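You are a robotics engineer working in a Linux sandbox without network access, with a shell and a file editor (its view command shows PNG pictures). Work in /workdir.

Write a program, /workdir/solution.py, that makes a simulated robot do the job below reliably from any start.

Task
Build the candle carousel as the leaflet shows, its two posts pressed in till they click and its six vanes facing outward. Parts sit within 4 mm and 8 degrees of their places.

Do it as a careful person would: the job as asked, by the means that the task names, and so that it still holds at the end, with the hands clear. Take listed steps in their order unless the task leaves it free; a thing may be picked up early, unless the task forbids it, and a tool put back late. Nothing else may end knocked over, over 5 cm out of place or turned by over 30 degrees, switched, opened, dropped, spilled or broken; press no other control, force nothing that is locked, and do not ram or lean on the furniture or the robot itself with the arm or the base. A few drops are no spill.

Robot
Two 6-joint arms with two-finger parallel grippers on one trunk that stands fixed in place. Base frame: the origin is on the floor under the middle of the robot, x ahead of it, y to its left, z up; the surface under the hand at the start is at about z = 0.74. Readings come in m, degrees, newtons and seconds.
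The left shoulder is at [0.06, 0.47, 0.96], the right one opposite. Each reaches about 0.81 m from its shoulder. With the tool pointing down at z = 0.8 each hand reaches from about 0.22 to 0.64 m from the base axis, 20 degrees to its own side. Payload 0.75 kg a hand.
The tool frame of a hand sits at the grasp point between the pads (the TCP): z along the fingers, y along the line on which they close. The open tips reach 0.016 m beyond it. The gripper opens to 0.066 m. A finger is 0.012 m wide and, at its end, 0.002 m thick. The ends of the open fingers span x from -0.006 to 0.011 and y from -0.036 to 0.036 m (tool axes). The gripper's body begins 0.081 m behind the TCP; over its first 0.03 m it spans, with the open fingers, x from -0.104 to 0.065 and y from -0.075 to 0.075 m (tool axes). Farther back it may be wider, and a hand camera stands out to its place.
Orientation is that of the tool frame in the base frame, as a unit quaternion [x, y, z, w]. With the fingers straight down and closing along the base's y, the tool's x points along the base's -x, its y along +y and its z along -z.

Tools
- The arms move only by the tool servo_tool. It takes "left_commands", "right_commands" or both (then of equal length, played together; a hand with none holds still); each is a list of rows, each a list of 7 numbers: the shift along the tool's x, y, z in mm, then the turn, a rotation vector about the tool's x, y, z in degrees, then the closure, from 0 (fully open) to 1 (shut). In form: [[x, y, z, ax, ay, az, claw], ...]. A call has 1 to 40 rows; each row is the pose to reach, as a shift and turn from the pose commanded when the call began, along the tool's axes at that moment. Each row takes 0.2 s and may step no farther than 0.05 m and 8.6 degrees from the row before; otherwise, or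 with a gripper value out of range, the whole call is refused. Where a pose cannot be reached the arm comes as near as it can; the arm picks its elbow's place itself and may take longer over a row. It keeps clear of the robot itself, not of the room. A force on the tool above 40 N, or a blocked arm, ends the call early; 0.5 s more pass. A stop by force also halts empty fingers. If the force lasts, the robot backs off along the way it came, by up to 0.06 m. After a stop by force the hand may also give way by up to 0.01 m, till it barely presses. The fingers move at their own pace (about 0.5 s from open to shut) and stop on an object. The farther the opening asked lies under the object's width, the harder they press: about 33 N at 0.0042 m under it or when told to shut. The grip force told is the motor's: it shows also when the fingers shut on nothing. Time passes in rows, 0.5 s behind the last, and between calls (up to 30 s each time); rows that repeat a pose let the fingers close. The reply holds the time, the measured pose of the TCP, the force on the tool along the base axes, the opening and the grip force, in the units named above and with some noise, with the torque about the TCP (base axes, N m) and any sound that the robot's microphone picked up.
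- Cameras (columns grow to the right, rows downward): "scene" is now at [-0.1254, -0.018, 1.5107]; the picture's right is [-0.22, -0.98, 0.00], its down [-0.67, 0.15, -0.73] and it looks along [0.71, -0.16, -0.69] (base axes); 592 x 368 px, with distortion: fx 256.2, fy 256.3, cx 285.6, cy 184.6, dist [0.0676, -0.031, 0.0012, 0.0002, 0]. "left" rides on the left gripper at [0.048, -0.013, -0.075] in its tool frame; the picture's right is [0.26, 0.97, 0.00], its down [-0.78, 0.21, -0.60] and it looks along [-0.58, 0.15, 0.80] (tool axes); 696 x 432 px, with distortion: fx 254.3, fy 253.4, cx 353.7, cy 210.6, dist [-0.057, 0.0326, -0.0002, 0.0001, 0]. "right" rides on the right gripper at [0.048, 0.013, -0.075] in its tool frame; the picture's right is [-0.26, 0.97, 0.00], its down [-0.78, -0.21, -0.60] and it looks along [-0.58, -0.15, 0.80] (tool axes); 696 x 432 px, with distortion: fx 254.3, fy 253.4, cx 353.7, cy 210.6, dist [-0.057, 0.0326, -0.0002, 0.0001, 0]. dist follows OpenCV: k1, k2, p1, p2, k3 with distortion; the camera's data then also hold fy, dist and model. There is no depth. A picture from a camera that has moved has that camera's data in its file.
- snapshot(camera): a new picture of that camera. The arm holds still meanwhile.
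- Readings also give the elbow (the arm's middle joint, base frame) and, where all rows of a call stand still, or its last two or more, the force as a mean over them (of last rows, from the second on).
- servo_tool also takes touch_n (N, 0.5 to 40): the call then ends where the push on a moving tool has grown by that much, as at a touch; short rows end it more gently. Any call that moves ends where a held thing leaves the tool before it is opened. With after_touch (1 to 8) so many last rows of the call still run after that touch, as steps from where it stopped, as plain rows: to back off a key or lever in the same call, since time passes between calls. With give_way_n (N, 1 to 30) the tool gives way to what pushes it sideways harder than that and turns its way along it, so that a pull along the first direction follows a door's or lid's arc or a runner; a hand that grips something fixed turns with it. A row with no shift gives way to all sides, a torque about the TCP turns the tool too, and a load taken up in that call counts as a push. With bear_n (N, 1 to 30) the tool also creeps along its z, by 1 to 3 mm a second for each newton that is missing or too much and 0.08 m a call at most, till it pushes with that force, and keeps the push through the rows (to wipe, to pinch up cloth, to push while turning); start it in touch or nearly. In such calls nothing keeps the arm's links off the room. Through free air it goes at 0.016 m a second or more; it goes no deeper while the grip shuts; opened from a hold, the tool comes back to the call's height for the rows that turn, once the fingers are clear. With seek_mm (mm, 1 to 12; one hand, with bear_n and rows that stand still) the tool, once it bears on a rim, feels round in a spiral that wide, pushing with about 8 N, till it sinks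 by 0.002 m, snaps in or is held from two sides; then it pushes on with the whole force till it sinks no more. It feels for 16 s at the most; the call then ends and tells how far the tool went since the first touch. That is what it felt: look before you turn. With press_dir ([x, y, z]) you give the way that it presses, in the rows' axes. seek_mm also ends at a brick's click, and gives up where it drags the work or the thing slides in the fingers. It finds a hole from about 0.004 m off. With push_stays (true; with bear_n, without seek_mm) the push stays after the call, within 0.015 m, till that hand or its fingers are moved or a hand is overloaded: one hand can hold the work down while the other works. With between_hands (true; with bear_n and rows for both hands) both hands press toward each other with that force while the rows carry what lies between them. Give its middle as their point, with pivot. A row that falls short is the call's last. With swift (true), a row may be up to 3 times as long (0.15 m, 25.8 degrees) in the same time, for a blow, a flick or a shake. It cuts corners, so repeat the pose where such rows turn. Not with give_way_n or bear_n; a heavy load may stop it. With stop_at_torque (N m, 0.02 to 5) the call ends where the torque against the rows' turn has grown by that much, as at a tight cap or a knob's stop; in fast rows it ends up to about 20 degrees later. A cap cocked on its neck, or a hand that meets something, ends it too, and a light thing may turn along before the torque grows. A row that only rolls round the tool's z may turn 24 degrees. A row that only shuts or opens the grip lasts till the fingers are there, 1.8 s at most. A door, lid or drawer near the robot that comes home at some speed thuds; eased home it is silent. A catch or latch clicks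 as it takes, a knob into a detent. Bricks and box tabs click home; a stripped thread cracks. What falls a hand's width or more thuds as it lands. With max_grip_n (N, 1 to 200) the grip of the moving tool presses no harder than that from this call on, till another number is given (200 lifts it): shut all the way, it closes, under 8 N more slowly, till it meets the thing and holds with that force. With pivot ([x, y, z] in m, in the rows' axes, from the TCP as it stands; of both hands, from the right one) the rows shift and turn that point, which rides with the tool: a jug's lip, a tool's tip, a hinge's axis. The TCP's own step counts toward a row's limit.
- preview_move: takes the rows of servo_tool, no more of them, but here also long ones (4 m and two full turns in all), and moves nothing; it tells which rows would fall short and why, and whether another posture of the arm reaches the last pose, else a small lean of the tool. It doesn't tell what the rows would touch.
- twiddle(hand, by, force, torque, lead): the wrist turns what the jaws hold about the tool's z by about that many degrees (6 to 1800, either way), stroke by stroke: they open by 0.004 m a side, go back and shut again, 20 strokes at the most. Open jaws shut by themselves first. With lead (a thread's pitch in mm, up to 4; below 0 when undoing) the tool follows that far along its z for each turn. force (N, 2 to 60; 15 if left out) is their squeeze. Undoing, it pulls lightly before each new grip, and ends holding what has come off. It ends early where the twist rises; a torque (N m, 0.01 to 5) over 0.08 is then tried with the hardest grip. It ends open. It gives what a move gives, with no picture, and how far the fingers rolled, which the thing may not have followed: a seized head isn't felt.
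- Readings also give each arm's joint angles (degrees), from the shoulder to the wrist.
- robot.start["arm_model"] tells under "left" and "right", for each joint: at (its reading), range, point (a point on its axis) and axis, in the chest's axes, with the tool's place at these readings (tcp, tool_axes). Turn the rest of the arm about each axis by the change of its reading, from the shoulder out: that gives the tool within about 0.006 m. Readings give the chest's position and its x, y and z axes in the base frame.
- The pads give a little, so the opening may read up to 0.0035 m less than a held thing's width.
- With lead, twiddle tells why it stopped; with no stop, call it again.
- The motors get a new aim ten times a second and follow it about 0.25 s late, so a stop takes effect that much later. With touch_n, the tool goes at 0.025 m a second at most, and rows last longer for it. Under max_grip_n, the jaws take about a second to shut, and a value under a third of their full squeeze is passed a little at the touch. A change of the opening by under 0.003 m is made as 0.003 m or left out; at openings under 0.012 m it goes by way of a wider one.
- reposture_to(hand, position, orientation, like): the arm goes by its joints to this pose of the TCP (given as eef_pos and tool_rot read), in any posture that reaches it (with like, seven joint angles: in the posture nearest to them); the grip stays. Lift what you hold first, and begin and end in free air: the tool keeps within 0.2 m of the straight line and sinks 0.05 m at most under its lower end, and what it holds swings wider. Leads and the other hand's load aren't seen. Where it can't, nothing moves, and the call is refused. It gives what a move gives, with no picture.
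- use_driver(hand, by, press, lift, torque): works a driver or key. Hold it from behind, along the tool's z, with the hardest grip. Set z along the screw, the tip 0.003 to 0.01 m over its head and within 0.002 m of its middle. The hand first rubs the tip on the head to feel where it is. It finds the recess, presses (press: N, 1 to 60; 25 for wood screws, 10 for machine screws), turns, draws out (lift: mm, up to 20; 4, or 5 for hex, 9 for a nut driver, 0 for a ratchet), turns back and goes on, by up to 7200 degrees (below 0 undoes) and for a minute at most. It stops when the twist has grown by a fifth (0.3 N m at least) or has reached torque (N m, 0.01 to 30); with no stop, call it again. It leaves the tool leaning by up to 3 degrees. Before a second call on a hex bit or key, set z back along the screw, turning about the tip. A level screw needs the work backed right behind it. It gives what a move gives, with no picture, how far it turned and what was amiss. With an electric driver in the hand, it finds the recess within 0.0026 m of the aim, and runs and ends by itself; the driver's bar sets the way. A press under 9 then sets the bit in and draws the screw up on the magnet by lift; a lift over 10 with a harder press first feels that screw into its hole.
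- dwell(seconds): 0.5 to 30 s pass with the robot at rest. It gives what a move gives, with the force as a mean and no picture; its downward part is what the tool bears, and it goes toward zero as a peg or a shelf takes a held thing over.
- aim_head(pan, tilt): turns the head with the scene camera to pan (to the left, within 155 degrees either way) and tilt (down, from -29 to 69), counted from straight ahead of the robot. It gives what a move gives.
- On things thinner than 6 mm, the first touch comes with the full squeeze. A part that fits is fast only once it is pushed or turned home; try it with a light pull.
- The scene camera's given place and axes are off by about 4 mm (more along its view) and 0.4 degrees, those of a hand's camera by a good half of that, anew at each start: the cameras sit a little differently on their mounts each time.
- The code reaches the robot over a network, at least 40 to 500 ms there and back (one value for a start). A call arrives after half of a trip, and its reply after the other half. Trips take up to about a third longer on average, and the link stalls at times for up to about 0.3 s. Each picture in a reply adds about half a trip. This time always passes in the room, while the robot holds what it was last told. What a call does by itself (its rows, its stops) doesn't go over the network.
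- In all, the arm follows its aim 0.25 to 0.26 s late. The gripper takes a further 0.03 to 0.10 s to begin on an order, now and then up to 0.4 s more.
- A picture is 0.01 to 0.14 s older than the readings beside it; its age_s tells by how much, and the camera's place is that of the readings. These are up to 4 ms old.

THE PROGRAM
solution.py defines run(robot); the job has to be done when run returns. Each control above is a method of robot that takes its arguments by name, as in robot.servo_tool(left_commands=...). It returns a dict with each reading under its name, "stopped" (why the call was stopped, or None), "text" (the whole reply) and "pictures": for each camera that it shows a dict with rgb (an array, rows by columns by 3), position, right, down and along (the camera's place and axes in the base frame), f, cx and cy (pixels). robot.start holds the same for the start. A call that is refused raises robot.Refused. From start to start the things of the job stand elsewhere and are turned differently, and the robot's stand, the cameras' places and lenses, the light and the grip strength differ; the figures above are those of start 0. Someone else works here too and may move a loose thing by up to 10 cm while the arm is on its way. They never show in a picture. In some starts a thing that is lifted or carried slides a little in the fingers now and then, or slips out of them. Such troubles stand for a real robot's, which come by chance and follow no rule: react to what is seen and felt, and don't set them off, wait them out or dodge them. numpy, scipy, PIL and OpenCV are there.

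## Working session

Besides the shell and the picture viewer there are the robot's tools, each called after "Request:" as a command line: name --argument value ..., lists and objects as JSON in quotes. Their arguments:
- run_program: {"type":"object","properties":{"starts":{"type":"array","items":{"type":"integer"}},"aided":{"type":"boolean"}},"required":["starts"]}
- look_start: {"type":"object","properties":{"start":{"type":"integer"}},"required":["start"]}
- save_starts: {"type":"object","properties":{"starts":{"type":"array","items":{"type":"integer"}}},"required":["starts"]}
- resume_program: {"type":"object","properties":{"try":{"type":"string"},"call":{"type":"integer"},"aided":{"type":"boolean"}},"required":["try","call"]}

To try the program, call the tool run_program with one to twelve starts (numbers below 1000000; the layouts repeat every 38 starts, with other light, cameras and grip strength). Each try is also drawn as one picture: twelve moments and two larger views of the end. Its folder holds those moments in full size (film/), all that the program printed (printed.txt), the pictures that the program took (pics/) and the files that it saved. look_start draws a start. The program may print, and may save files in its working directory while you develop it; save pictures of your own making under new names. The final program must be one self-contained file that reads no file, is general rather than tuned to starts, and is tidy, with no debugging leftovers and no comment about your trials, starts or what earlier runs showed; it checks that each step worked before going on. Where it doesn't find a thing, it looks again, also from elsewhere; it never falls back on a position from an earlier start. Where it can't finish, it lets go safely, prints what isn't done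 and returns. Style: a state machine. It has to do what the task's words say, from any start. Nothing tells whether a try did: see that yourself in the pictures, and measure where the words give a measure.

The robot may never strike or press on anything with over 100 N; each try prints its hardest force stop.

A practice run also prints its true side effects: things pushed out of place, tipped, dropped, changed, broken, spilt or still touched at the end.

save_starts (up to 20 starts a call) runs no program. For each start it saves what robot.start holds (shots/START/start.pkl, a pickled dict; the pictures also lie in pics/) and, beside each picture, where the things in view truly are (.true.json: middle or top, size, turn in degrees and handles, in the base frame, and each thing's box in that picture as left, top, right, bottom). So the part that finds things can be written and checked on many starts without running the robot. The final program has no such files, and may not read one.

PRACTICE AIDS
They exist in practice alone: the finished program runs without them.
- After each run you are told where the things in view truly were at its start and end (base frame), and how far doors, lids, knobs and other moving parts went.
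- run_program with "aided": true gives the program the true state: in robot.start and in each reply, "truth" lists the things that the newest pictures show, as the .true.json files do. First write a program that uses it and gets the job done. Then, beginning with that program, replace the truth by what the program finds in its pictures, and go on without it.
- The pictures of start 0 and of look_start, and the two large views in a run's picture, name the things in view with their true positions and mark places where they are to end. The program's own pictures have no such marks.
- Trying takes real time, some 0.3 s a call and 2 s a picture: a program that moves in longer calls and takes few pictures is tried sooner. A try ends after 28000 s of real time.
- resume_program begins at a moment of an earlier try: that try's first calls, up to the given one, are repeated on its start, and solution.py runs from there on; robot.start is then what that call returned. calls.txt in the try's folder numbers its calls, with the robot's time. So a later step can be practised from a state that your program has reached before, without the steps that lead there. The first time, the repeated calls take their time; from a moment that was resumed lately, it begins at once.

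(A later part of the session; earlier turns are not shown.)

```bash
cd /workdir; cat src/i_job.py
```

```text
# ----------------------------------------------------------------------------- the job

# A place in the carousel: the kind of part, what it rides on, its pose there and how deep it goes in.
Seat = collections.namedtuple("Seat", "number kind parent T depth")
Goal = collections.namedtuple("Goal", "T cost obstacles spin")
Picking = collections.namedtuple("Picking", "cost part arm grasp G width")
FOOT = np.vstack([TURNS[::4, :3, 0] * r + Z * z for r, z in ((5, 1), (5, 9), (14, 6))]) * MM  # points round a part's foot
MOST_SETBACKS = 16  # in one step
MOST_STATES = 600   # in the whole job


def seats():
    """The carousel's places, in the leaflet's order."""
    places = [("tealight", "base", (*at, 12), 0, 5) for at in RECESSES]
    places += [("post", "base", (*at, 5.3), 0, 11.7) for at in POST_HOLES[::-1]]
    places += [("rotor", "base", (0, 0, 3), 90, 14)]
    places += [("tree", "rotor", (*at, DISC_TOP - 6.2), 0, 6.2) for at in TREE_HOLES]
    places += [("bridge", "base", (0, 0, 123), 0, 10.8), ("hub", "base", (0, 0, 143), 90, 19)]
    places += [("vane", "hub", turn(Z, spin * DEG) @ (VANE_RING, 0, HUB_TOP - 15.1), spin, 15.1) for spin in range(0, 360, 60)]
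    return [Seat(n, kind, parent, pose(turn(Z, spin * DEG), np.array(at) * MM), depth * MM)
            for n, (kind, parent, at, spin, depth) in enumerate(places)]


SEATS = seats()


def top_of(part):
    return apply(part.T, Z * part.shape.high[2])


class Builder(Hands):
    """The state machine: each state is a method that gives the next one."""

    def __init__(self, robot):
        super().__init__(robot)
        self.located = False
        self.kind = None    # of the leaflet's step at hand
        self.target = None  # the seat that the held part is to go in, and its turn there
        self.turnings = collections.Counter()
        self.state, self.states = "choose", 0

    def built(self, kind):
        return [part for part in self.parts if part.kind == kind and part.seat]

    def loose(self, kind):
        return [part for part in self.parts if part.kind == kind and not part.seat]

    def distance_to(self, part):
        """How far a part lies from the base's middle; the nearer it is, the more what is built will hem it in."""
        return norm((apply(part.T, part.shape.middle) - self.base.T[:3, 3])[:2])

    def due(self):
        """The loose parts of the step at hand; those that lie on the base come first."""
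        parts = self.loose(self.kind)
        return [part for part in parts if self.distance_to(part) < 0.09] or parts

    def open_seats(self, kind):
        taken = [part.seat.number for part in self.built(kind)]
        return [seat for seat in SEATS if seat.kind == kind and seat.number not in taken]

    def parent_of(self, seat):
        return self.base if seat.parent == "base" else self.built(seat.parent)[0]

    def home(self, seat):
        return self.parent_of(seat).T @ seat.T

    def holder(self):
        return next((arm for arm in self.arms if arm.held), None)

    def askew(self, kind, T):
        """How far the rotor or the hub is turned from the way the leaflet shows it."""
        return wrapped(yaw_of(T) - yaw_of(self.base.T) - 90 * DEG, PERIODS[kind])

    def drift(self, part):
        """How far the hub stands beside the base's axis, as it does when the posts lean."""
        return (part.T - self.base.T)[:3, 3] * [1, 1, 0] * (part.kind == "hub")

    def crooked(self, spin, shift):
        """The rotor and the hub, if they bear all their parts and are off by more than some degrees or mm."""
        return [part for kind, riding in (("rotor", "tree"), ("hub", "vane")) for part in self.built(kind)
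                if (abs(self.askew(kind, part.T)) > spin * DEG or norm(self.drift(part)) > shift * MM)
                and not self.open_seats(riding)]

    def to_align(self):
        """The rotor or the hub, if it is worth setting straight; less is asked once that has been tried a few times."""
        return next((part for most, limits in ((3, (4, 2.8)), (8, (6, 3.5))) for part in self.crooked(*limits)
                     if self.turnings[part.kind] < most), None)

    def sits(self, part, seat, leeway=1.0):
        """Whether a part lies in a seat, but for a turn that leaves it looking the same."""
        off = gap(inv(self.home(seat)) @ part.T, np.eye(4)) / leeway
        if norm(off[:3]) < 0.02: note("  seated", part.kind, off / U * leeway)
        above = 7 * MM if part.kind == "post" else 3.2 * MM
        beside = 7 * MM if part.kind in ("bridge", "hub") else 4.5 * MM
        tilt = angle(part.T[:3, 2], self.home(seat)[:3, 2]) / leeway
        turned = norm(off[3:]) if part.kind == "vane" else 0
        return norm(off[:2]) < beside and -4 * MM < off[2] < above and tilt < 7 * DEG and turned < 20 * DEG

    def vacant(self, kind):
        """The open seats that are there already."""
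        return [seat for seat in self.open_seats(kind) if seat.parent == "base" or self.built(seat.parent)]

    def engage(self, part, seat):
        """Takes the rotor or the hub to be turned so that a seat lies where a part has gone into it."""
        parent = self.parent_of(seat)
        here, there = apply(inv(parent.T), part.T[:3, 3]), seat.T[:3, 3]
        by = wrapped(np.arctan2(here[1], here[0]) - np.arctan2(there[1], there[0]), 2 * np.pi)
        inside = abs(norm(here[:2]) - norm(there[:2])) < 3 * MM and -5 * MM < here[2] - there[2] < seat.depth - 3.5 * MM
        if parent.kind in PERIODS and inside and 5 * DEG < abs(by) < 28 * DEG:
            note("    engaged", by / DEG)
            self.spin(parent, by)

    def attach(self, part, seat):
        part.seat, part.parent = seat, self.parent_of(seat)
        part.local = inv(part.parent.T) @ part.T
        for rotor in self.built("rotor") if part.kind == "bridge" else ():
            rotor.stance = rotor.seat.T

    def settle(self, part):
        """Counts a part as built in if it lies in an open seat, and else as loose."""
        part.seat = part.parent = None
        for seat in self.vacant(part.kind):
            self.engage(part, seat)
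            if self.sits(part, seat):
                self.attach(part, seat)
                return True
        return False

    def likely(self, kind):
        """The poses at which a lost part of a kind is looked for first: where it was, and in or half in its seats."""
        last = [part.T for part in self.lost if part.kind == kind]
        near = [seat for seat in self.vacant(kind) if any(norm((T - self.home(seat))[:3, 3]) < 0.08 for T in last)]
        return last + [self.home(seat) @ pose(p=Z * height) for seat in near for height in np.arange(0, seat.depth, 5 * MM)]

    def start_afresh(self):
        self.setbacks = 0
        for arm in self.arms:
            arm.mishaps = []

    def pegs(self, bridge):
        """The mouth where the tilted bridge meets a post, first with its lower end and then with the other."""
        holes = np.c_[POST_HOLES, (0, 0)] * MM
        tops = np.array(sorted(map(top_of, self.built("post")), key=lambda top: -top @ bridge.T[:3, 1]))
        levels = (apply(bridge.T, holes) - tops)[:, 2]
        lower = np.argmin(levels)
        k = lower if levels[lower] > -2.5 * MM else 1 - lower
        along = unit((tops[0] - tops[1]) * [1, 1, 0])
        R = np.array([np.cross(along, Z), along, Z]).T @ turn(X, (4 if lower else -4) * DEG)
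        return pose(R, tops[k] - R @ holes[k]), holes[k], (9 if k == lower else 5) * MM

    def goals(self, part, may_turn):
        """The poses in which a part could be built in next, some of them only after a turn of what it rides on."""
        vacant, like = self.open_seats(part.kind), SYMMETRY[part.kind]
        parent, found = self.parent_of(vacant[0]), []
        for seat in vacant:
            for spin in np.arange(-150, 181, 30) * DEG if may_turn and parent.kind in PERIODS else [0.0]:
                if spin and abs(spin) > PERIODS[parent.kind] / 2 + 31 * DEG and len(vacant) > 1:
                    continue
                T, obstacles = self.home(seat) @ like, self.things(part)
                cost = 1.5 * (np.abs(self.askew(part.kind, T)) > 10 * DEG) if part.kind in PERIODS else np.zeros(len(T))
                if spin:
                    turned, members = about(parent.T[:3, 3], turn(parent.T[:3, 2], spin)), [parent, *self.riders(parent)]
                    obstacles = self.things(part, *members) + [Body(body.shape, turned @ body.T) for body in members]
                    T, cost = turned @ T, cost + 2 + abs(spin) + 0.5 * (abs(self.askew(parent.kind, turned @ parent.T)) > 0.2)
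                found.append((seat, Goal(T, cost, obstacles, spin)))
        return found

    def endings(self, arm, grasps, goals, short=0.0):
        """The cost of each grasp (rows) for each pose of each goal (columns)."""
        return np.hstack([reaching(arm, shifted(goal.T, short * Z), grasps, Z * (seat.depth + 0.02), goal.obstacles, 1.8)
                          + goal.cost for seat, goal in goals])

    def prospects(self, kind, goals):
        """For each arm and grasp, the least cost of getting the part built in, and the goal where it then goes."""
        grasps, pairs = GRASPS[kind], pairings(kind)[0].min(2)
        firm = Grasp(*(values[grasps.firm] for values in grasps))
        cost, where = np.full((2, len(grasps.T)), np.inf), np.zeros((2, len(grasps.T)), int)
        for a, arm in enumerate(self.arms):
            endings = self.whim(self.endings(arm, firm, goals))
            cost[a, grasps.firm], where[a, grasps.firm] = endings.min(1), endings.argmin(1) // len(SYMMETRY[kind])
        cost += grasps.cost
        for _ in range(3):
            passed = HANDOVER + grasps.cost[:, None] + pairs + cost[::-1, None]
            better = passed.min(2) < cost
            where = np.where(better, np.take_along_axis(where[::-1], passed.argmin(2), 1), where)
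            cost = np.minimum(cost, passed.min(2))
        return cost, where

    def taking(self, part, *without):
        """The cost of each arm's grasps on a loose part, at each of its like turns; the fingers may brush the mat."""
        places, obstacles = shifted(part.T, 1.5 * MM * Z) @ SYMMETRY[part.kind], self.things(part, *without)
        return np.array([reaching(arm, places, GRASPS[part.kind], RISE, obstacles) for arm in self.arms])

    def picking(self, part, later):
        """The best way to pick a part up, given what each arm's grasps cost later on."""
        grasps, spins = GRASPS[part.kind], SYMMETRY[part.kind]
        cost = self.whim(self.taking(part) + later[..., None])
        a, i, k = np.unravel_index(np.argmin(cost), cost.shape)
        return Picking(cost[a, i, k], part, a, i, spins[k] @ grasps.T[i], grasps.width[i])

    # ------------------------------------------------------------------------- the states

    def choose(self):
        """Finds what is to be done next."""
        self.carry()
        self.kind = next((kind for kind in COUNTS if self.open_seats(kind)), None)
        if not self.located:
            return "look_round"
        if self.holder():
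            return "deliver" if self.holder().held.kind == self.kind else "set_down"
        if self.lost:
            return "seek"
        if not all(post.clicked for post in self.built("post")):
            return "click"
        if self.kind is None:
            return "inspect"
        if self.kind == "bridge" and self.to_align() and self.setbacks < 3:
            return "align"
        return "fetch" if self.loose(self.kind) else "take_stock"

    def look_round(self):
        for arm in self.arms:
            arm.follow([arm.rest])
        for pan, tilt in ((0, 52), (-10, 46), (10, 56)):
            self.robot.aim_head(pan=pan, tilt=tilt)
            self.located = self.find_kit()
            if self.located:
                return "choose"
        raise Trouble("the mat with the base is not in sight")

    def take_stock(self):
        """Looks over the whole bench for the parts that are not known."""
        views, spots = [], grid((0.24, 0.04), (0.42, 0.04), (0, 1))
        spots = spots[LEAFLET.distance(spots + Z * 0.015, 0.01) > 0]
        for count, distances, least in ((9, (0.22, 0.27), CLEAR), (4, (0.18, 0.24), max(0.5 - 0.03 * self.setbacks, 0.4))):
            for arm in self.arms:
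                self.park(arm.other)
                self.reopen(arm, FULL_OPENING)
                self.tour(arm, spots[spots[:, 1] * SHOULDERS[arm.side][1] > -0.01] + Z * 0.015, distances, count, views)
            kinds = sorted(COUNTS, key=lambda kind: kind not in ("post", "tree", "bridge"))
            if self.search(kinds, views, spots, self.likely, least):
                break
        note([(p.kind, np.rint(p.T[:3, 3] / MM).tolist()) for p in self.parts])
        self.unknown, self.lost, self.kit.shape = [], [], BENCH
        for part in [part for kind in COUNTS for part in self.loose(kind)]:
            self.settle(part)
        if self.open_seats(self.kind) and not self.loose(self.kind):
            raise Trouble(f"a {self.kind} is not found")
        return "choose"

    def seek(self):
        """Looks for a lost part round where it was last seen, and else all over the bench."""
        lost = self.lost[-1]
        near = apply(lost.T, lost.shape.middle) * [1, 1, 0]
        views, spots = [], near + grid((0.12, 0.04), (0.12, 0.04), (0, 1))
        for arm, least in zip(sorted(self.arms, key=lambda arm: norm(arm.stand[:3, 3] - near)), (CLEAR, 0.5)):
            self.park(arm.other)
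            self.reopen(arm, FULL_OPENING)
            self.tour(arm, spots + Z * 0.015, (0.18, 0.24), 4, views)
            self.survey(views, self.built("rotor") + self.built("hub"))
            if self.search([lost.kind], views, spots, self.likely, least):
                note("  found", self.parts[-1].T[:3, 3] / MM, self.parts[-1].T[:3, 2], lost.T[:3, 3] / MM)
                self.lost = [part for part in self.lost if part.kind != lost.kind]
                for part in self.loose(lost.kind):
                    self.settle(part)
                return "choose"
        return "take_stock"

    def fetch(self):
        """Picks up the part that is easiest to build in, or first turns what it is to ride on."""
        parts = self.due()
        goals = self.goals(parts[0], may_turn=True)
        later, where = self.prospects(self.kind, goals)
        later = np.minimum(later, 40 + GRASPS[self.kind].cost)
        best = min((self.picking(part, later) for part in parts),
                   key=lambda picking: picking.cost + 100 * min(self.distance_to(picking.part), 0.16))
        note("fetch", self.kind, self.arms[best.arm].side, best.cost, best.part.T[:3, 3] / MM, apply(best.G, TIP) / MM, best.G[:3, 2], (best.part.T @ best.G)[:3, 2])
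        if not np.isfinite(best.cost):
            return "make_way"
        seat, goal = goals[where[best.arm, best.grasp]]
        if goal.spin and best.cost < 40:
            self.revolve(self.parent_of(seat), goal.spin)
            return "choose"
        self.pick(self.arms[best.arm], best.part, best.G, best.width)
        return "deliver"

    def make_way(self):
        """Picks up a loose part that keeps the hands from the one that is due, to put it aside."""
        options = [(np.inf, ())]
        for part in self.due():
            near = [other for other in self.parts if not other.seat and other is not part]
            near.sort(key=lambda other: norm((other.T - part.T)[:2, 3]))
            for blockers in (some for n in (1, 2, 4) for some in itertools.combinations(near[:4], n)):
                options.append((self.taking(part, *blockers).min() + 6 * len(blockers), blockers))
        pickings = []
        for blocker in min(options, key=lambda option: option[0])[1]:
            grasps, places = GRASPS[blocker.kind], self.resting_places(blocker)
            places = places[::1 + len(places) // 60]
            later = [reaching(arm, places, grasps, RISE, self.things(blocker)).min(1, initial=np.inf) for arm in self.arms]
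            pickings.append(self.picking(blocker, grasps.cost + later))
        best = min(pickings, key=lambda picking: picking.cost, default=None)
        if best is None or not np.isfinite(best.cost) or self.setbacks % 4 == 3:
            return "prise"
        note("aside", best.part.kind, self.arms[best.arm].side, best.cost, best.part.T[:3, 3] / MM, apply(best.G, TIP) / MM, best.G[:3, 2])
        self.pick(self.arms[best.arm], best.part, best.G, best.width)
        self.setbacks += 1
        return "set_down"

    def prise(self):
        """Picks up a part that no hand reaches squarely, with a hand that stands askew on it."""
        parts, grasps, options = self.due(), GRASPS[self.kind], []
        later = np.minimum(self.prospects(self.kind, self.goals(parts[0], may_turn=True))[0], 15 + grasps.cost)
        for part, (arm, costs) in itertools.product(parts, zip(self.arms, later)):
            ways, square, i = slanted(arm, part, self.chance)
            if len(i):
                cost = reaching(arm, shifted(part.T, 1.5 * MM * Z)[None], ways, RISE, self.things(part))[:, 0]
                cost = self.whim(cost + ways.cost + 0.3 * costs[i])
                n = np.argmin(cost)
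                options.append((cost[n], arm, part, square[n], grasps.width[i[n]], (ways.T[n], ways.width[n])))
        cost, *how = min(options, key=lambda option: option[0], default=[np.inf])
        if not np.isfinite(cost):
            raise Trouble(f"no hand reaches a {self.kind}")
        note("fetch", self.kind, how[0].side, cost, how[1].T[:3, 3] / MM, apply(how[2], TIP) / MM, how[2][:3, 2], (how[1].T @ how[2])[:3, 2], "ASKEW", gap(inv(how[2]) @ how[4][0], np.eye(4))[3:] / DEG)
        self.pick(*how)
        return "deliver"

    def set_down(self):
        if not self.lay_down(self.holder()):
            self.shed(self.holder())
        return "choose"

    def deliver(self):
        """Builds the held part in; or has the other hand turn its seat nearer, or take it over; or puts it down."""
        arm = self.holder()
        part, grasps = arm.held, GRASPS[arm.held.kind]
        goals, held = self.goals(part, may_turn=self.setbacks < 6), one_grasp(inv(part.grasp), part.width)
        direct = self.whim(self.endings(arm, held, goals, 2 * MM)[0])
        direct += np.inf if part.width < 0.005 or part.failures > 2 else 0
        others = pairings(part.kind)[1][None] @ grasps.T[:, None]
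        passed = np.full(others.shape[:2], np.inf)
        if direct.min() > HANDOVER and part.kind != "tealight":
            later = self.prospects(part.kind, goals)[0][self.arms.index(arm.other)]
            passed = self.whim(HANDOVER + later[:, None] + meeting(held.T[0], part.width, others, grasps.width[:, None]))
        note("deliver", direct.min(), passed.min())
        if min(direct.min(), passed.min()) > 30:
            self.setbacks += 1
            return "set_down"
        if passed.min() < direct.min():
            i, k = np.unravel_index(np.argmin(passed), passed.shape)
            self.hand_over(arm, others[i, k], grasps.width[i])
            return "deliver"
        n, k = divmod(np.argmin(direct), len(SYMMETRY[part.kind]))
        seat, goal = goals[n]
        if goal.spin:
            self.setbacks += 1
            self.revolve(self.parent_of(seat), goal.spin)
            return "deliver"
        self.target = seat, SYMMETRY[part.kind][k]
        return "build_in"

    def build_in(self):
        """Brings the held part over its place, threads it in, lets go and sees that it sits."""
        arm, (seat, spin) = self.holder(), self.target
        part, parent, clicks = arm.held, self.parent_of(seat), self.clicks()
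        watched = [parent] if parent.kind in PERIODS else self.built("rotor")
        planned, on_spindle = self.home(seat) @ spin, part.kind in ("bridge", "hub")

        def home():
            T = self.home(seat) @ spin
            return pose(aligning(planned[:3, 2], T[:3, 2]) @ planned[:3, :3], T[:3, 3]) if part.kind == "tree" else T

        def mouth():
            at = top_of(self.built("rotor")[0]) if on_spindle else apply(home(), Z * seat.depth)
            return pose(home()[:3, :3], at), np.zeros(3), 0.012

        def look():
            self.measure(arm, eyes, watched)
            self.engage(part, seat)

        arm.venture = planned @ inv(part.grasp)
        part.failures += 1
        self.park(arm.other)
        self.travel(arm, arm.solve(mouth()[0] @ pose(p=Z * 0.025) @ inv(part.grasp)))
        if part.kind == "bridge":
            self.find_lean(arm.other, *watched)
        arm.line(mouth()[0] @ pose(p=Z * 0.012) @ inv(part.grasp))
        arm.relax()
        self.carry()
        marks = apply(mouth()[0], np.vstack([FOOT, np.array(COLOURS[part.kind][1]) * MM]))
        in_the_way = hand_bodies(arm.venture, arm.opening + PLAY)
        if on_spindle:
            pegs = [top_of(post) + FOOT[:6] for post in self.built("post") if part.kind == "bridge"]
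            marks = np.vstack([apply(watched[0].T, SPINDLE), *pegs])
            in_the_way.append(Body(part.shape, part.T))
        eyes = self.watch(arm, marks, in_the_way)
        self.enter(arm, look, mouth, 5 if on_spindle else 7)
        if part.kind == "bridge":
            watched = self.built("post")
            arm.line(shifted(self.pegs(part)[0], Z * 0.009) @ inv(part.grasp), speed=0.1)
            arm.relax()
            self.enter(arm, look, lambda: self.pegs(part), 12)
        above = self.push_home(arm, look, home, (3 if part.kind == "post" else 1.3) * MM)
        if above > (5 * MM if part.kind == "post" else 3.2 * MM):
            raise Trouble(f"a {part.kind} sticks on its way in")
        self.let_go(arm, part.width, part)
        part.clicked, part.failures = self.clicks() > clicks, 0
        self.attach(part, seat)
        self.confirm(part, [self.shoot(eye) for eye in eyes], watched + [part] * (part.kind in PERIODS))
        if not self.settle(part):
            raise Trouble(f"a {part.kind} does not sit in its place")
        self.start_afresh()
        return "choose"

    def click(self):
        """Presses a post home. One that stays silent under the full force twice stands upside down."""
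        post = next(post for post in self.built("post") if not post.clicked)
        self.press(post)
        if not post.clicked:
            if post.failures > 1:
                post.T, post.seat, post.parent = pose(post.T[:3, :3] @ turn(X, np.pi), top_of(post)), None, None
            raise Trouble("a post did not click")
        self.start_afresh()
        return "choose"

    def align(self):
        """Sets the rotor or the hub the way the leaflet shows it."""
        part = self.to_align()
        by = -self.askew(part.kind, part.T)
        self.turnings[part.kind] += 1
        covered = part.kind == "rotor" and self.built("vane")
        if not (covered and self.nudge(part, np.clip(by, -35 * DEG, 35 * DEG))):
            self.revolve(part, by, -self.drift(part))
        return "choose"

    def inspect(self):
        """Looks at the finished carousel from all round; what has come out of its place is built in again."""
        views, spinning = [], self.built("rotor") + self.built("hub")
        for arm in self.arms:
            self.park(arm.other)
            self.reopen(arm, FULL_OPENING)
            for kind in ("tree", "vane"):
                marks = np.array([apply(part.T, Z * 0.025) for part in self.built(kind)])
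                self.peer(arm, marks, views, [Body(SWEEP, spinning[1].T)])
        for part in self.built("tree") + self.built("vane"):
            part.local = part.seat.T
        self.survey(views, spinning)
        for part in [part for kind in ("tealight", "tree", "vane") for part in self.built(kind)]:
            self.confirm(part, views)
            if not self.sits(part, part.seat, 1.4):
                part.seat = part.parent = None
        self.carry()
        note("inspected", [(p.kind, (p.T[:3, 3] / MM).round(1).tolist(), round(yaw_of(p.T) / DEG, 1)) for p in (self.base, *spinning)])
        if any(map(self.open_seats, COUNTS)):
            self.setbacks += 1
            return "choose"
        return "align" if self.to_align() else "wind_up"

    def undone(self):
        missing = [f"{kind} ({len(self.open_seats(kind))} missing)" for kind in COUNTS if self.open_seats(kind)]
        silent = ["post (no click)" for post in self.built("post") if not post.clicked]
        return missing + silent + [f"{part.kind} (not straight)" for part in self.crooked(8, 4)]

    def mend(self):
        """Gets the hands clear after a trouble, and sees whether a held part is still there."""
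        for arm in self.arms:
            arm.relax()
            if arm.held:
                self.check_grip(arm)
            elif arm.claw == 1 and arm.opening > 0.5 * MM:
                arm.grip(arm.opening + PLAY)
        for arm in sorted(self.arms, key=lambda arm: arm.held is not None):
            with contextlib.suppress(Trouble):
                if arm.held and clearance(arm.held.shape, arm.held.T[None], self.things(arm.held), 0.01)[0] < 4 * MM:
                    self.lift(arm, 0.01)
            with contextlib.suppress(Trouble):
                self.retreat(arm)
        arm = self.holder()
        return "examine" if arm and not self.made_out(arm, [self.shoot(arm)]) else "choose"

    def examine(self):
        """Looks at a doubtfully held part in the open, with both cameras."""
        arm = self.holder()
        self.park(arm.other)
        self.park(arm)
        eyes = self.watch(arm, apply(arm.tool(), TIP) + 3 * FOOT - 0.015 * Z)
        if not self.made_out(arm, [self.shoot(eye) for eye in eyes]):
            self.shed(arm)
        return "choose"

    def wind_up(self):
        """Puts down what is held, takes the hands away and tells what is not done."""
            self.mend()
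        for _ in range(3):
                if self.holder():
                    self.set_down()
        for arm in self.arms:
                self.park(arm)
        print("Not done: " + ", ".join(self.undone()) if self.undone() else "The carousel is built.")
        return None

    def run(self):
        while self.state:
            self.states += 1
            for arm in self.arms:
                arm.venture = None
            try:
                self.state = getattr(self, self.state)()
            except Exception as trouble:
                if not isinstance(trouble, Trouble): note(traceback.format_exc())
                print(f"{self.state}: {trouble}")
                for arm in self.arms:
                    arm.mishaps += [] if arm.venture is None else [arm.venture]
                self.setbacks += 1
                self.state = "mend"
            if self.state and (self.setbacks > MOST_SETBACKS or self.states > MOST_STATES):
                self.state = "wind_up"
            checkpoint(self)
```

```bash
cd /workdir; cat src/h_hands.py
```

```text
# ----------------------------------------------------------------------------- what the hands can do

RISE = 0.03 * Z
HANDOVER = 3.0  # what passing a part to the other hand costs, beside awkward postures and narrow room
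SQUEEZE = collections.defaultdict(lambda: 200, tealight=10)
SPINDLE = np.vstack([TURNS[::6, :3, 0] * 5 + Z * z for z in (140, 150, 160)]) * MM  # points round the rotor's top
ANY_WAY = Rotation.from_quat(np.random.default_rng(0).normal(size=(1200, 4))).as_matrix()


def one_grasp(T, width):
    return Grasp(T[None], np.array([width]), np.zeros(1), np.ones(1, bool))


class Hands(Workshop):
    """The skills that the job is made of; each raises Trouble where it sees that it has not worked."""

    def clicks(self):
        return sum(arm.clicks for arm in self.arms)

    def lose(self, part, why):
        """Forgets where a part is, so that it will be looked for, first where it was last."""
        self.carry()
        self.parts.remove(part)
        self.lost.append(part)
        for arm in self.arms:
            arm.held = None if arm.held is part else arm.held
        for rider in self.riders(part):
            rider.parent = rider.seat = None
        raise Trouble(f"a {part.kind} {why}")

    def widest(self, T, width, part, more=()):
        """How far the fingers may open round a part."""
        openings = np.minimum(width + np.array([1, 1.5, 2, 2.5]) * PLAY, FULL_OPENING)
        room = hand_room(np.array([T] * 4), openings, self.things(part) + list(more), 6 * MM)
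        return openings[max(np.sum(np.cumprod(room > 5 * MM)) - 1, 0)]

    def reopen(self, arm, opening):
        """Changes an empty hand's opening, after taking it to where its fingers have room for that."""
        sweep = np.linspace(arm.opening, opening, 8)
        for make_room in (self.retreat, self.retreat, self.park):
            if hand_room(np.array([arm.tool()] * 8), sweep, self.things() + arm.other.bodies(), 8 * MM).min() < 6 * MM:
                make_room(arm)
        arm.grip(opening)

    def sight(self, arm, part, least):
        """Sees where the part that a hand is heading for lies now."""
        view = self.shoot(arm)
        if part.seat:
            self.survey([view], [part.parent] if part.parent.kind in PERIODS else ())
        self.carry()
        hold = holding((2.5, 2.5, 2.5 if part is arm.other.held else 1), 4, lever=part.T[:3, :3] @ part.shape.middle)
        merit, count = self.refit([part], [view], [hold], (8, 6, 4, 3, 2, 2))[0]
        note(f"  sees {part.kind}", gap(part.T, part.prior) / U, "%.2f %d" % (merit, count))
        if merit < least and count > 12 and not part.seat and part is not arm.other.held:
            self.lose(part, "is not where it was")

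    def approach(self, arm, part, G, within):
        """Brings the hand to the pose G on a part, steering by its camera."""
        planned = arm.venture = part.T @ G

        def goal():
            kept = shifted(planned, apply(part.T @ G, TIP) - apply(planned, TIP))
            return kept if strain(arm.solve(part.T @ G)) > strain(arm.solve(kept)) + 1 else part.T @ G

        self.travel(arm, arm.solve(backed(planned)))
        self.sight(arm, part, 0.45)
        for attempt in range(4):
            for _ in range(3):
                arm.line(backed(goal(), 0.012), speed=0.2)
                note("  at 12", gap(inv(goal()) @ arm.tool(), pose(p=-0.012 * Z))[:3] / MM)
                if norm((inv(goal()) @ arm.tool())[:2, 3]) < 3.5 * MM:
                    break
                arm.line(backed(goal(), 0.028))
            arm.line(goal(), speed=0.2)
            arm.relax()
            self.sight(arm, part, 0.35)
            off = apply(inv(goal()) @ arm.tool(), TIP) - TIP
            note("  at 0", off / MM)
            if np.all(np.abs(off) < np.array(within) * MM * (1 + attempt / 4)):
                return
            arm.line(backed(goal(), 0.028))
        raise Trouble(f"the {arm.side} hand does not get to a {part.kind}")

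    def close_on(self, arm, part, G, width, slant=None):
        """Takes a part with the grasp G, and gives its pose in the tool frame.

        With `slant` the hand comes at that pose and width instead, and the closing fingers set the part straight.
        """
        aim, span = slant or (G, width)
        self.reopen(arm, self.widest(part.T @ aim, span, part, arm.other.bodies()))
        self.approach(arm, part, aim, (2.2, 1.6 if part.seat else 2.2, 2.2))
        arm.grip(0, SQUEEZE[part.kind])
        note("  closed", arm.opening, gap(arm.tool(), part.T @ G) / U)
        if not -5.5 * MM < arm.opening - width < 3 * MM:
            self.let_go(arm, width, part)
            if not part.seat and part is not arm.other.held:
                self.lose(part, "escaped the fingers")
            raise Trouble(f"the fingers missed a {part.kind}")
        off = gap(inv(part.T @ G) @ arm.tool() @ pose(p=TIP), pose(p=TIP)) * [1, 0, 1, 0, 1, 0]
        return inv(G @ nudged(pose(p=TIP), off) @ pose(p=-TIP))

    def let_go(self, arm, width, part, pause=False):
        """Opens and draws back; with `pause` the fingers first fence the part in, so that it does not roll off."""
        arm.relax()
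        self.carry()
        arm.held, T = None, arm.tool()
        if pause:
            arm.grip(width + 4 * MM)
            self.robot.dwell(seconds=1.5)
        arm.grip(self.widest(T, width, part, arm.other.bodies()))
        arm.line(backed(T, 0.012), backed(T), speed=0.2)

    def lift(self, arm, least):
        """Draws the held part straight up till it is clear of whatever it stands in or is threaded on."""
        self.carry()
        part, rises = arm.held, np.outer(np.arange(least, 0.07, 0.01), Z)
        room = clearance(part.shape, shifted(part.T, rises), self.things(part), 9 * MM)
        arm.line(shifted(arm.tool(), rises[np.argmax(room > 8 * MM)]), speed=0.15)

    def retreat(self, arm):
        """Takes a hand that is close to something a little way off, where it has the most room."""
        if arm_room(arm, arm.q[None], arm.opening, self.obstacles(arm), 0.015, arm.held)[0] > 0.014:
            return
        T = arm.tool()
        ways = unit(np.array([Z - T[:3, 2], -T[:3, 2], Z, *(0.6 * COMPASS + Z - T[:3, 2])]))
        T = shifted(T, ways[:, None] * np.array([[0.008], [0.018], [0.03]]))
        q = arm.solve(T)
        room = np.full(q.shape[:2], -1.0)
        on = np.abs(q - arm.q).max(2) < 30 * DEG
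        room[on] = arm_room(arm, q[on], arm.opening, self.obstacles(arm), 0.015, arm.held)
        best = np.argmax(room.sum(1) - 1e-4 * np.arange(len(ways)))
        if room[best, -1] > 2 * MM:
            arm.line(T[best, -1], speed=0.15)

    def free_spots(self, radius, *without):
        """Places on the mat that have room for something and that both arms can reach, the best first."""
        spots = grid((0.09, 0.015), (0.3, 0.015), (0, 1)) - X * 0.08
        spots = spots[spots[:, 0] > MAT[0] * MM + 0.02 + radius / 2]
        room = np.min([body.shape.distance(apply(inv(body.T), spots + Z * 0.01), 0.1)
                       for body in (Body(KIT_ITEMS, np.eye(4)), *self.parts) if body not in without], 0)
        far = np.max([norm(spots - arm.stand[:3, 3]) for arm in self.arms], 0)
        return spots[np.argsort(self.whim(10 * far + 80 * np.maximum(radius + 0.02 - room, 0)))[:12]]

    def shed(self, arm):
        """Lets go, just above the mat, of a part that cannot be laid down in a known way."""
        part, R = arm.held, euler("ZY", *(grid((180, 30), (45, 15)) * DEG).T) @ DOWN
        height = np.maximum(-((apply(part.grasp, part.shape.corners) - TIP) @ R[:, 2].T).min(0), 0.015)
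        T = pose(R, self.free_spots(0.05, part)[:, None] + np.outer(height, Z) - R @ TIP).reshape(-1, 4, 4)
        cost = reaching(arm, T, one_grasp(np.eye(4), 0.04), 0.05 * Z, self.things(part))[0]
        T = T[np.argmin(cost + np.linspace(0, 1, len(T)) + 30 * T[:, 2, 3])]
        self.park(arm.other)
        self.travel(arm, arm.solve(shifted(T, 0.05 * Z)))
        arm.line(T, speed=0.15)
        self.let_go(arm, part.width + PLAY, part)
        self.lose(part, "had to be left on the mat")

    def check_grip(self, arm):
        if arm.opening < 1.5 * MM and arm.held.width > 5 * MM:
            self.lose(arm.held, "slipped from the fingers")

    def made_out(self, arm, views):
        """Sees how the held part lies in the fingers, and tells whether that is clear."""
        self.check_grip(arm)
        before = arm.held.grasp
        merit = self.feel(arm, views)
        if self.state != "build_in": note("  holds %.2f" % merit, arm.opening, apply(inv(arm.held.grasp), TIP) / MM, inv(arm.held.grasp)[:3, 2])
        self.slid = (gap(arm.held.grasp, before) / U).round(1), round(merit, 2)
        return merit > (0.38 if arm.opening > arm.held.width - 6 * MM else 0.6)

    def check_hold(self, *arms):
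        """Looks at the part in the first arm's hand, with the cameras of all of them."""
        if not self.made_out(arms[0], [self.shoot(arm) for arm in arms]):
            raise Trouble(f"a {arms[0].held.kind} cannot be made out in the fingers")

    def pick(self, arm, part, G, width, slant=None):
        self.park(arm.other)
        part.grasp, part.width = self.close_on(arm, part, G, width, slant), width
        arm.held, part.clicked, part.failures = part, False, 0
        part.parent = part.seat = part.stance = None
        self.lift(arm, RISE[2])
        self.check_hold(arm)

    def hand_over(self, giver, G, width):
        """Passes the held part to the other hand, which takes it with the grasp G."""
        part, taker = giver.held, giver.other
        middle = self.deck.T[1, 3]
        places = [(x, middle + y, z) for x in (-0.14, -0.08) for y in (-0.1, 0, 0.1) for z in (0.13, 0.2, 0.27)]
        T = pose(ANY_WAY, np.array(places)[:, None] - ANY_WAY @ part.shape.middle).reshape(-1, 4, 4)
        q = np.array([giver.solve(T @ inv(part.grasp)), giver.solve(backed(T @ inv(part.grasp))),
                      taker.solve(T @ G), taker.solve(backed(T @ G))])
        cost = self.whim(strain(q).sum(0) / 2 + 4 * T[:, 2, 3] + 0.1 * norm(q[0] - giver.q))
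        few = np.argsort(np.nan_to_num(cost, nan=np.inf))[:min(np.isfinite(cost).sum(), 400)]
        for arm, postures in zip((giver, giver, taker, taker), q):
            few = few[arm_room(arm, postures[few], width + PLAY, self.things(part), 0.03, arm.held) > 0.025]
        if not len(few):
            raise Trouble(f"the hands find no place to pass a {part.kind}")
        note("meet", cost[few[0]], T[few[0], :3, 3] / MM, q[0, few[0]] / DEG, q[2, few[0]] / DEG)
        self.park(taker)
        self.travel(giver, q[0, few[0]])
        giver.relax()
        self.check_hold(giver)
        grasp = self.close_on(taker, part, G, width)
        giver.held, taker.held, given = None, part, part.width
        part.grasp, part.width, part.failures = grasp, width, 0
        self.let_go(giver, given, part)
        self.check_hold(taker, giver)
        self.park(giver)

    def resting_places(self, part):
        """Poses in which a part would lie free and steady on the mat, the best first."""
        R = attitudes(part.kind)
        height = R[:, 2] @ part.shape.middle - (part.shape.corners @ R[:, 2].T).min(0)
        R = R[height < height.min() + 1.5 * MM] if part.kind != "rotor" else R[R[:, 2, 2] > 0.85]
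        R = (R[:, None] @ SYMMETRY[part.kind][:, :3, :3]).reshape(-1, 3, 3)
        R = R[self.chance.permutation(len(R))[:300]]
        lying = pose(R, -R @ part.shape.middle * [1, 1, 0] - np.outer((part.shape.corners @ R[:, 2].T).min(0), Z))
        T = shifted(lying, self.free_spots(part.shape.radius, part)[:, None] + 1 * MM * Z).reshape(-1, 4, 4)
        others = [Body(KIT_ITEMS, np.eye(4)), *(other for other in self.parts if other is not part)]
        on_mat = apply(T, part.shape.corners)[..., 0].min(1) > (MAT[0] + 15) * MM
        return T[on_mat][clearance(part.shape, T[on_mat], others, 0.012) > 0.01]

    def lay_down(self, arm):
        """Puts the held part on the mat, where it has room and both hands can reach it; tells whether it could."""
        part, places = arm.held, self.resting_places(arm.held)
        for height in np.array([0, 2, 4, 7]) * MM:
            T = shifted(places, height * Z)
            cost = reaching(arm, T, one_grasp(inv(part.grasp), part.width), RISE, self.things(part))[0]
            if cost.min(initial=np.inf) < 8:
                break
        else:
            return False
        goal = T[np.argmin(cost + np.linspace(0, 1, len(T)))]
        self.park(arm.other)
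        self.travel(arm, arm.solve(shifted(goal, RISE) @ inv(part.grasp)))
        self.check_hold(arm)
        arm.line(shifted(goal, 6 * MM * Z) @ inv(part.grasp), speed=0.15)
        for _ in range(3):
            self.carry()
            if part.T[2, 3] - goal[2, 3] > 0.5 * MM:
                arm.sink(-Z * (part.T[2, 3] - goal[2, 3] + 2.5 * MM))
        self.let_go(arm, part.width, part, pause=True)
        self.confirm(part, [self.shoot(arm)])
        return True

    def confirm(self, part, views, watched=()):
        """Sees where a part has come to rest."""
        hold = holding(3, 5, lever=part.T[:3, :3] @ part.shape.middle)
        self.survey(views, watched)
        merit, count = self.refit([part], views, [hold], (8, 6, 4, 3, 2, 2))[0]
        note(f"  rests", gap(part.T, part.prior) / U, "%.2f %d" % (merit, count), part.T[:3, 3] / MM, part.T[:3, 2] / DEG, "base", self.base_merit, gap(self.base.T, np.eye(4)) / U)
        if merit < 0.35 and count > 12:
            self.lose(part, "did not stay where it was put")

    def watch(self, arm, marks, more=()):
        """Brings the other hand's camera to where it sees some points, and gives the arms that look."""
        q = self.vantage(arm.other, marks, [((arm.tool() @ arm.lens())[:3, 3], 2)], more)
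        if q is None:
            return [arm]
        self.travel(arm.other, q)
        arm.other.relax()
        return [arm, arm.other]

    def find_lean(self, arm, rotor):
        """Sees from two sides how the rotor leans, before the part in the other hand comes down and hides its spindle."""
        views, held = [], arm.other.held
        for _ in range(2):
            self.peer(arm, apply(rotor.T, SPINDLE), views, [Body(held.shape, held.T)])
        rotor.stance = None
        for _ in range(2 if views else 0):
            self.survey(views, [rotor])
        rotor.stance = rotor.local
        note("  lean", rotor.T[:2, 2] / DEG, [(view.T[:3, 3] / MM).round().tolist() for view in views])

    def measure(self, arm, eyes, watched):
        """Sees how the held part, and what it is to go on, now lie."""
        views = [self.shoot(eye) for eye in eyes[::-1]]
        self.survey(views, watched)
        if not self.made_out(arm, views):
            raise Trouble(f"a {arm.held.kind} cannot be made out in the fingers")
        self.slid += ((gap(self.base.T, np.eye(4)) / U)[[0, 1, 5]].round(1), *(np.r_[part.T[:2, 2], yaw_of(part.T)].round(3) / DEG for part in watched))

    def enter(self, arm, look, mouth, tries=7):
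        """Pecks till the held part has gone in, with a look from above the hole before each try.

        `mouth` gives the part's pose where it just begins to go in, its leading point, and how high it may rise.
        """
        part = arm.held

        def off():
            """How far the part is above the mouth, and beside it."""
            self.carry()
            T, point, _ = mouth()
            miss = apply(part.T - T, point)
            return miss @ T[:3, 2], miss - T[:3, 2] * (miss @ T[:3, 2])

        for _ in range(tries):
            up, headroom = mouth()[0][:3, 2], mouth()[2]
            if off()[0] < headroom - 2.5 * MM:
                arm.line(shifted(arm.tool(), up * (headroom - off()[0])), speed=0.15)
                arm.relax()
            look()
            note("  above", np.r_[off()[1][:2], off()[0]] / MM, *self.slid)
            T, _, headroom = mouth()
            T, up = T @ inv(part.grasp), T[:3, 2]
            if norm(off()[1]) > 0.02 or hand_room(T[None], arm.opening, self.things(part), 2 * MM) < -1 * MM:
                raise Trouble(f"the place for a {part.kind} has moved")
            for _ in range(2 if headroom > 7 * MM else 0):
                arm.peck(shifted(T, 4.5 * MM * up), 6.5 * MM * up, learning=True)
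                note("  peck", 0, 3.5, np.r_[off()[1][:2], off()[0]] / MM)
                if norm(off()[1]) < 1.2 * MM:
                    break
            arm.peck(shifted(T, -3.5 * MM * up), 9.5 * MM * up, learning=False)
            if off()[0] < -0.8 * MM:
                look()
            level, aside = off()
            note("  peck", 0, -3.5, np.r_[aside[:2], level] / MM, *self.slid)
            for _ in range(2):
                if -2.5 * MM < level < -0.8 * MM and norm(aside) < 3 * MM:
                    arm.sink(-4 * MM * up - 0.5 * aside, -1.5 * up)
                    look()
                    level, aside = off()
                    note("    coax", np.r_[aside[:2], level] / MM, *self.slid)
            if level <= -2.5 * MM and norm(aside) < 4.5 * MM:
                return
        raise Trouble(f"a {part.kind} does not find its way in")

    def push_home(self, arm, look, home, within):
        """Slides the held part down till it is home or goes no farther, and tells how far above home it is."""
        part, last = arm.held, np.inf
        for force in (0, 2, 3, 4, 5, 6):
            self.carry()
            up, miss = home()[:3, 2], gap(part.T, home())
            above = miss[:3] @ up
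            if above < within or (last - above < 0.5 * MM and above < within + 1 * MM):
                break
            last = above
            twist = about(part.T[:3, 3], turn(-0.7 * miss[3:] * (norm(miss[3:]) > 2 * DEG) * (part.kind == "vane")))
            arm.sink(-0.5 * miss[:3] - up * (0.5 * above + 1.5 * MM), -force * up, twist)
            look()
            note("  push", (part.T[:3, 3] - home()[:3, 3]) / MM, gap(part.T, home())[3:] / DEG, *self.slid)
        return (part.T - home())[:3, 3] @ up

    def press(self, post):
        """Presses on the top of a post that stands in its hole, with shut fingers, till it clicks."""
        tilts = np.arange(-40, 41, 8) * DEG
        axes = turn(Y, tilts) @ DOWN
        touching = TIP + np.outer(np.clip(-tilts / (16 * DEG), -1, 1), X * 4 * MM)  # the tips' lowest part
        hover = pose(axes, Z * (post.shape.high[2] + 4 * MM) - (axes @ touching[..., None])[..., 0])
        ways = Grasp(hover, np.zeros(len(hover)), 2 * tilts ** 2, None)
        costs = self.whim(np.array([reaching(arm, post.T @ TURNS, ways, -0.008 * Z, self.things(post))
                                    + ways.cost[:, None] for arm in self.arms]))
        if not np.isfinite(costs.min()):
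            raise Trouble("no hand reaches the top of a post")
        a, i, k = np.unravel_index(np.argmin(costs), costs.shape)
        arm, G = self.arms[a], TURNS[k] @ hover[i]
        note("press", arm.side, costs.min(), G[:3, 2])
        self.park(arm.other)
        self.reopen(arm, 0)
        before = self.clicks()
        self.approach(arm, post, G, (1.8, 1.4, 2.5))
        arm.sink(-Z * ((arm.tool() - post.T @ G)[2, 3] + 5 * MM))
        inward = unit((self.base.T - post.T)[:3, 3] * [1, 1, 0])
        for force in (6, 13, 20, 26, 31, 34):
            off = (arm.tool() - post.T @ G)[:3, 3] + 4 * MM * Z
            if self.clicks() == before and norm(off[:2]) < 5.5 * MM and off[2] > -6 * MM:
                arm.bear(force * (0.04 * inward - Z))
                post.failures += force == 34
                note("  bear", force, (arm.tool() - post.T @ G)[:3, 3] / MM + 4 * Z, arm.reply[arm.side + "_mean force"])
        arm.relax()
        post.clicked = self.clicks() > before
        arm.line(shifted(arm.tool(), 0.03 * Z))
        arm.grip(FULL_OPENING)
        if post.clicked:
            post.stance = post.seat.T
            self.survey([self.shoot(arm)], [post])
        else:
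            self.confirm(post, [self.shoot(arm)])

    def surroundings(self, parent, *without):
        """What a hand has to keep clear of while the rotor or the hub turns; the hub turns with the rotor."""
        hubs = [part for part in self.parts if part.kind == "hub" and part is not parent and self.riders(part)]
        return self.things(*without) + [Body(SWEEP, hub.T) for hub in hubs]

    def revolve(self, parent, by, shift=np.zeros(3)):
        """Turns the rotor or the hub about its axis, by as much of the angle as a free hand can, and shifts it.

        The hub is lifted a little meanwhile, so that it does not take the rotor along.
        """
        grasps, spins, rise = GRASPS[parent.kind], SYMMETRY[parent.kind], 5 * MM * Z * (parent.kind == "hub")
        at_first, later = self.surroundings(parent, parent), self.surroundings(parent, parent, *self.riders(parent))
        for share in (1, 0.5, 0.25):
            arc = about(parent.T[:3, 3], turn(parent.T[:3, 2], np.linspace(0, by * share, 7)))
            arc, options = shifted(arc, np.linspace(0, shift, 7)), []
            for arm in (arm for arm in self.arms if not arm.held):
                cost = reaching(arm, parent.T @ spins, grasps, rise, [body for body in at_first if body is not arm.other.held])
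                cost = self.whim(cost + (grasps.cost + 2 * ~grasps.firm)[:, None])
                for n in np.argsort(cost, None)[:min(np.isfinite(cost).sum(), 60)]:
                    i, k = np.unravel_index(n, cost.shape)
                    G, width = spins[k] @ grasps.T[i], grasps.width[i]
                    more = reaching(arm, arc[2::2] @ parent.T, one_grasp(G, width), rise,
                                    [body for body in later if body is not arm.other.held]).max()
                    if np.abs(np.diff(arm.solve(arc @ parent.T @ G), axis=0)).max() < 40 * DEG:
                        options.append((cost[i, k] + more, arm, G, width))
            cost, arm, G, width = min(options, key=lambda option: option[0], default=[np.inf] * 4)
            if np.isfinite(cost):
                break
        else:
            raise Trouble(f"no hand can turn the {parent.kind}")
        note("revolve", parent.kind, by / DEG, share, arm.side, parent.kind, cost, apply(G, TIP) / MM, (parent.T @ G)[:3, 2])
        self.park(arm.other)
        self.close_on(arm, parent, G, width)
        start = arm.tool()
        arm.line(*shifted(arc @ start, rise), shifted(arc[-1] @ start, rise / 5), speed=0.2)
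        turned = gap(arm.tool(), start)[3:] @ parent.T[:3, 2]
        parent.local = shifted(parent.local, shift) @ pose(turn(Z, turned))
        self.let_go(arm, width, parent)
        self.survey([self.shoot(arm)], [parent])
        note("  turned", turned / DEG, yaw_of(parent.T) / DEG)

    def nudge(self, rotor, by):
        """Turns the rotor under the vanes, by pushing a tree along with the fingertips; tells whether a hand has room."""
        options = []
        for tree, height in itertools.product(self.riders(rotor), (0.022, 0.034)):
            point = apply(tree.T, Z * height)
            way = apply(about(rotor.T[:3, 3], turn(Z, by)), point) - point
            T = pose(PUSHING, point - unit(way) * 0.019 - PUSHING @ TIP)
            T = T[hand_room(T, NOTCH, self.things(), 3 * MM) > 1.5 * MM]
            for arm in self.arms if len(T) else ():
                ways = Grasp(T, np.full(len(T), NOTCH - PLAY), None, None)
                cost = reaching(arm, np.eye(4)[None], ways, way + 0.01 * unit(way), self.things(tree))[:, 0]
                cost = self.whim(cost + 6 * np.abs(T[:, :3, 1] @ unit(way)) + 2 * np.abs(T[:, 2, 1]))
                options.append((cost.min(), arm, tree, T[np.argmin(cost)], unit(way)))
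        cost, arm, tree, start, way = min(options, key=lambda option: option[0], default=[np.inf] * 5)
        if not np.isfinite(cost):
            return False
        note("revolve", rotor.kind, by / DEG, 1, arm.side, "push", cost, apply(start, TIP) / MM, start[:3, 2], start[:3, 1], way)
        steps, aimed = np.outer(np.arange(0, 0.05, 0.0005), way), about(rotor.T[:3, 3], turn(Z, by)) @ tree.T
        touching = clearance(tree.shape, shifted(aimed, -steps), hand_bodies(start, NOTCH)[:2], MM) < -1 * MM
        end = shifted(start, steps[np.argmax(touching)] + 1 * MM * way)
        self.park(arm.other)
        self.reopen(arm, NOTCH)
        arm.venture = start
        self.travel(arm, arm.solve(backed(start)))
        for T in (backed(start, 0.015), start, end):
            self.shoot(arm)
            arm.line(T, speed=0.1)
            note("  shove", apply(arm.tool() - T, TIP) / MM)
        self.spin(rotor, by)
        arm.line(start, backed(start), speed=0.2)
        return True
```

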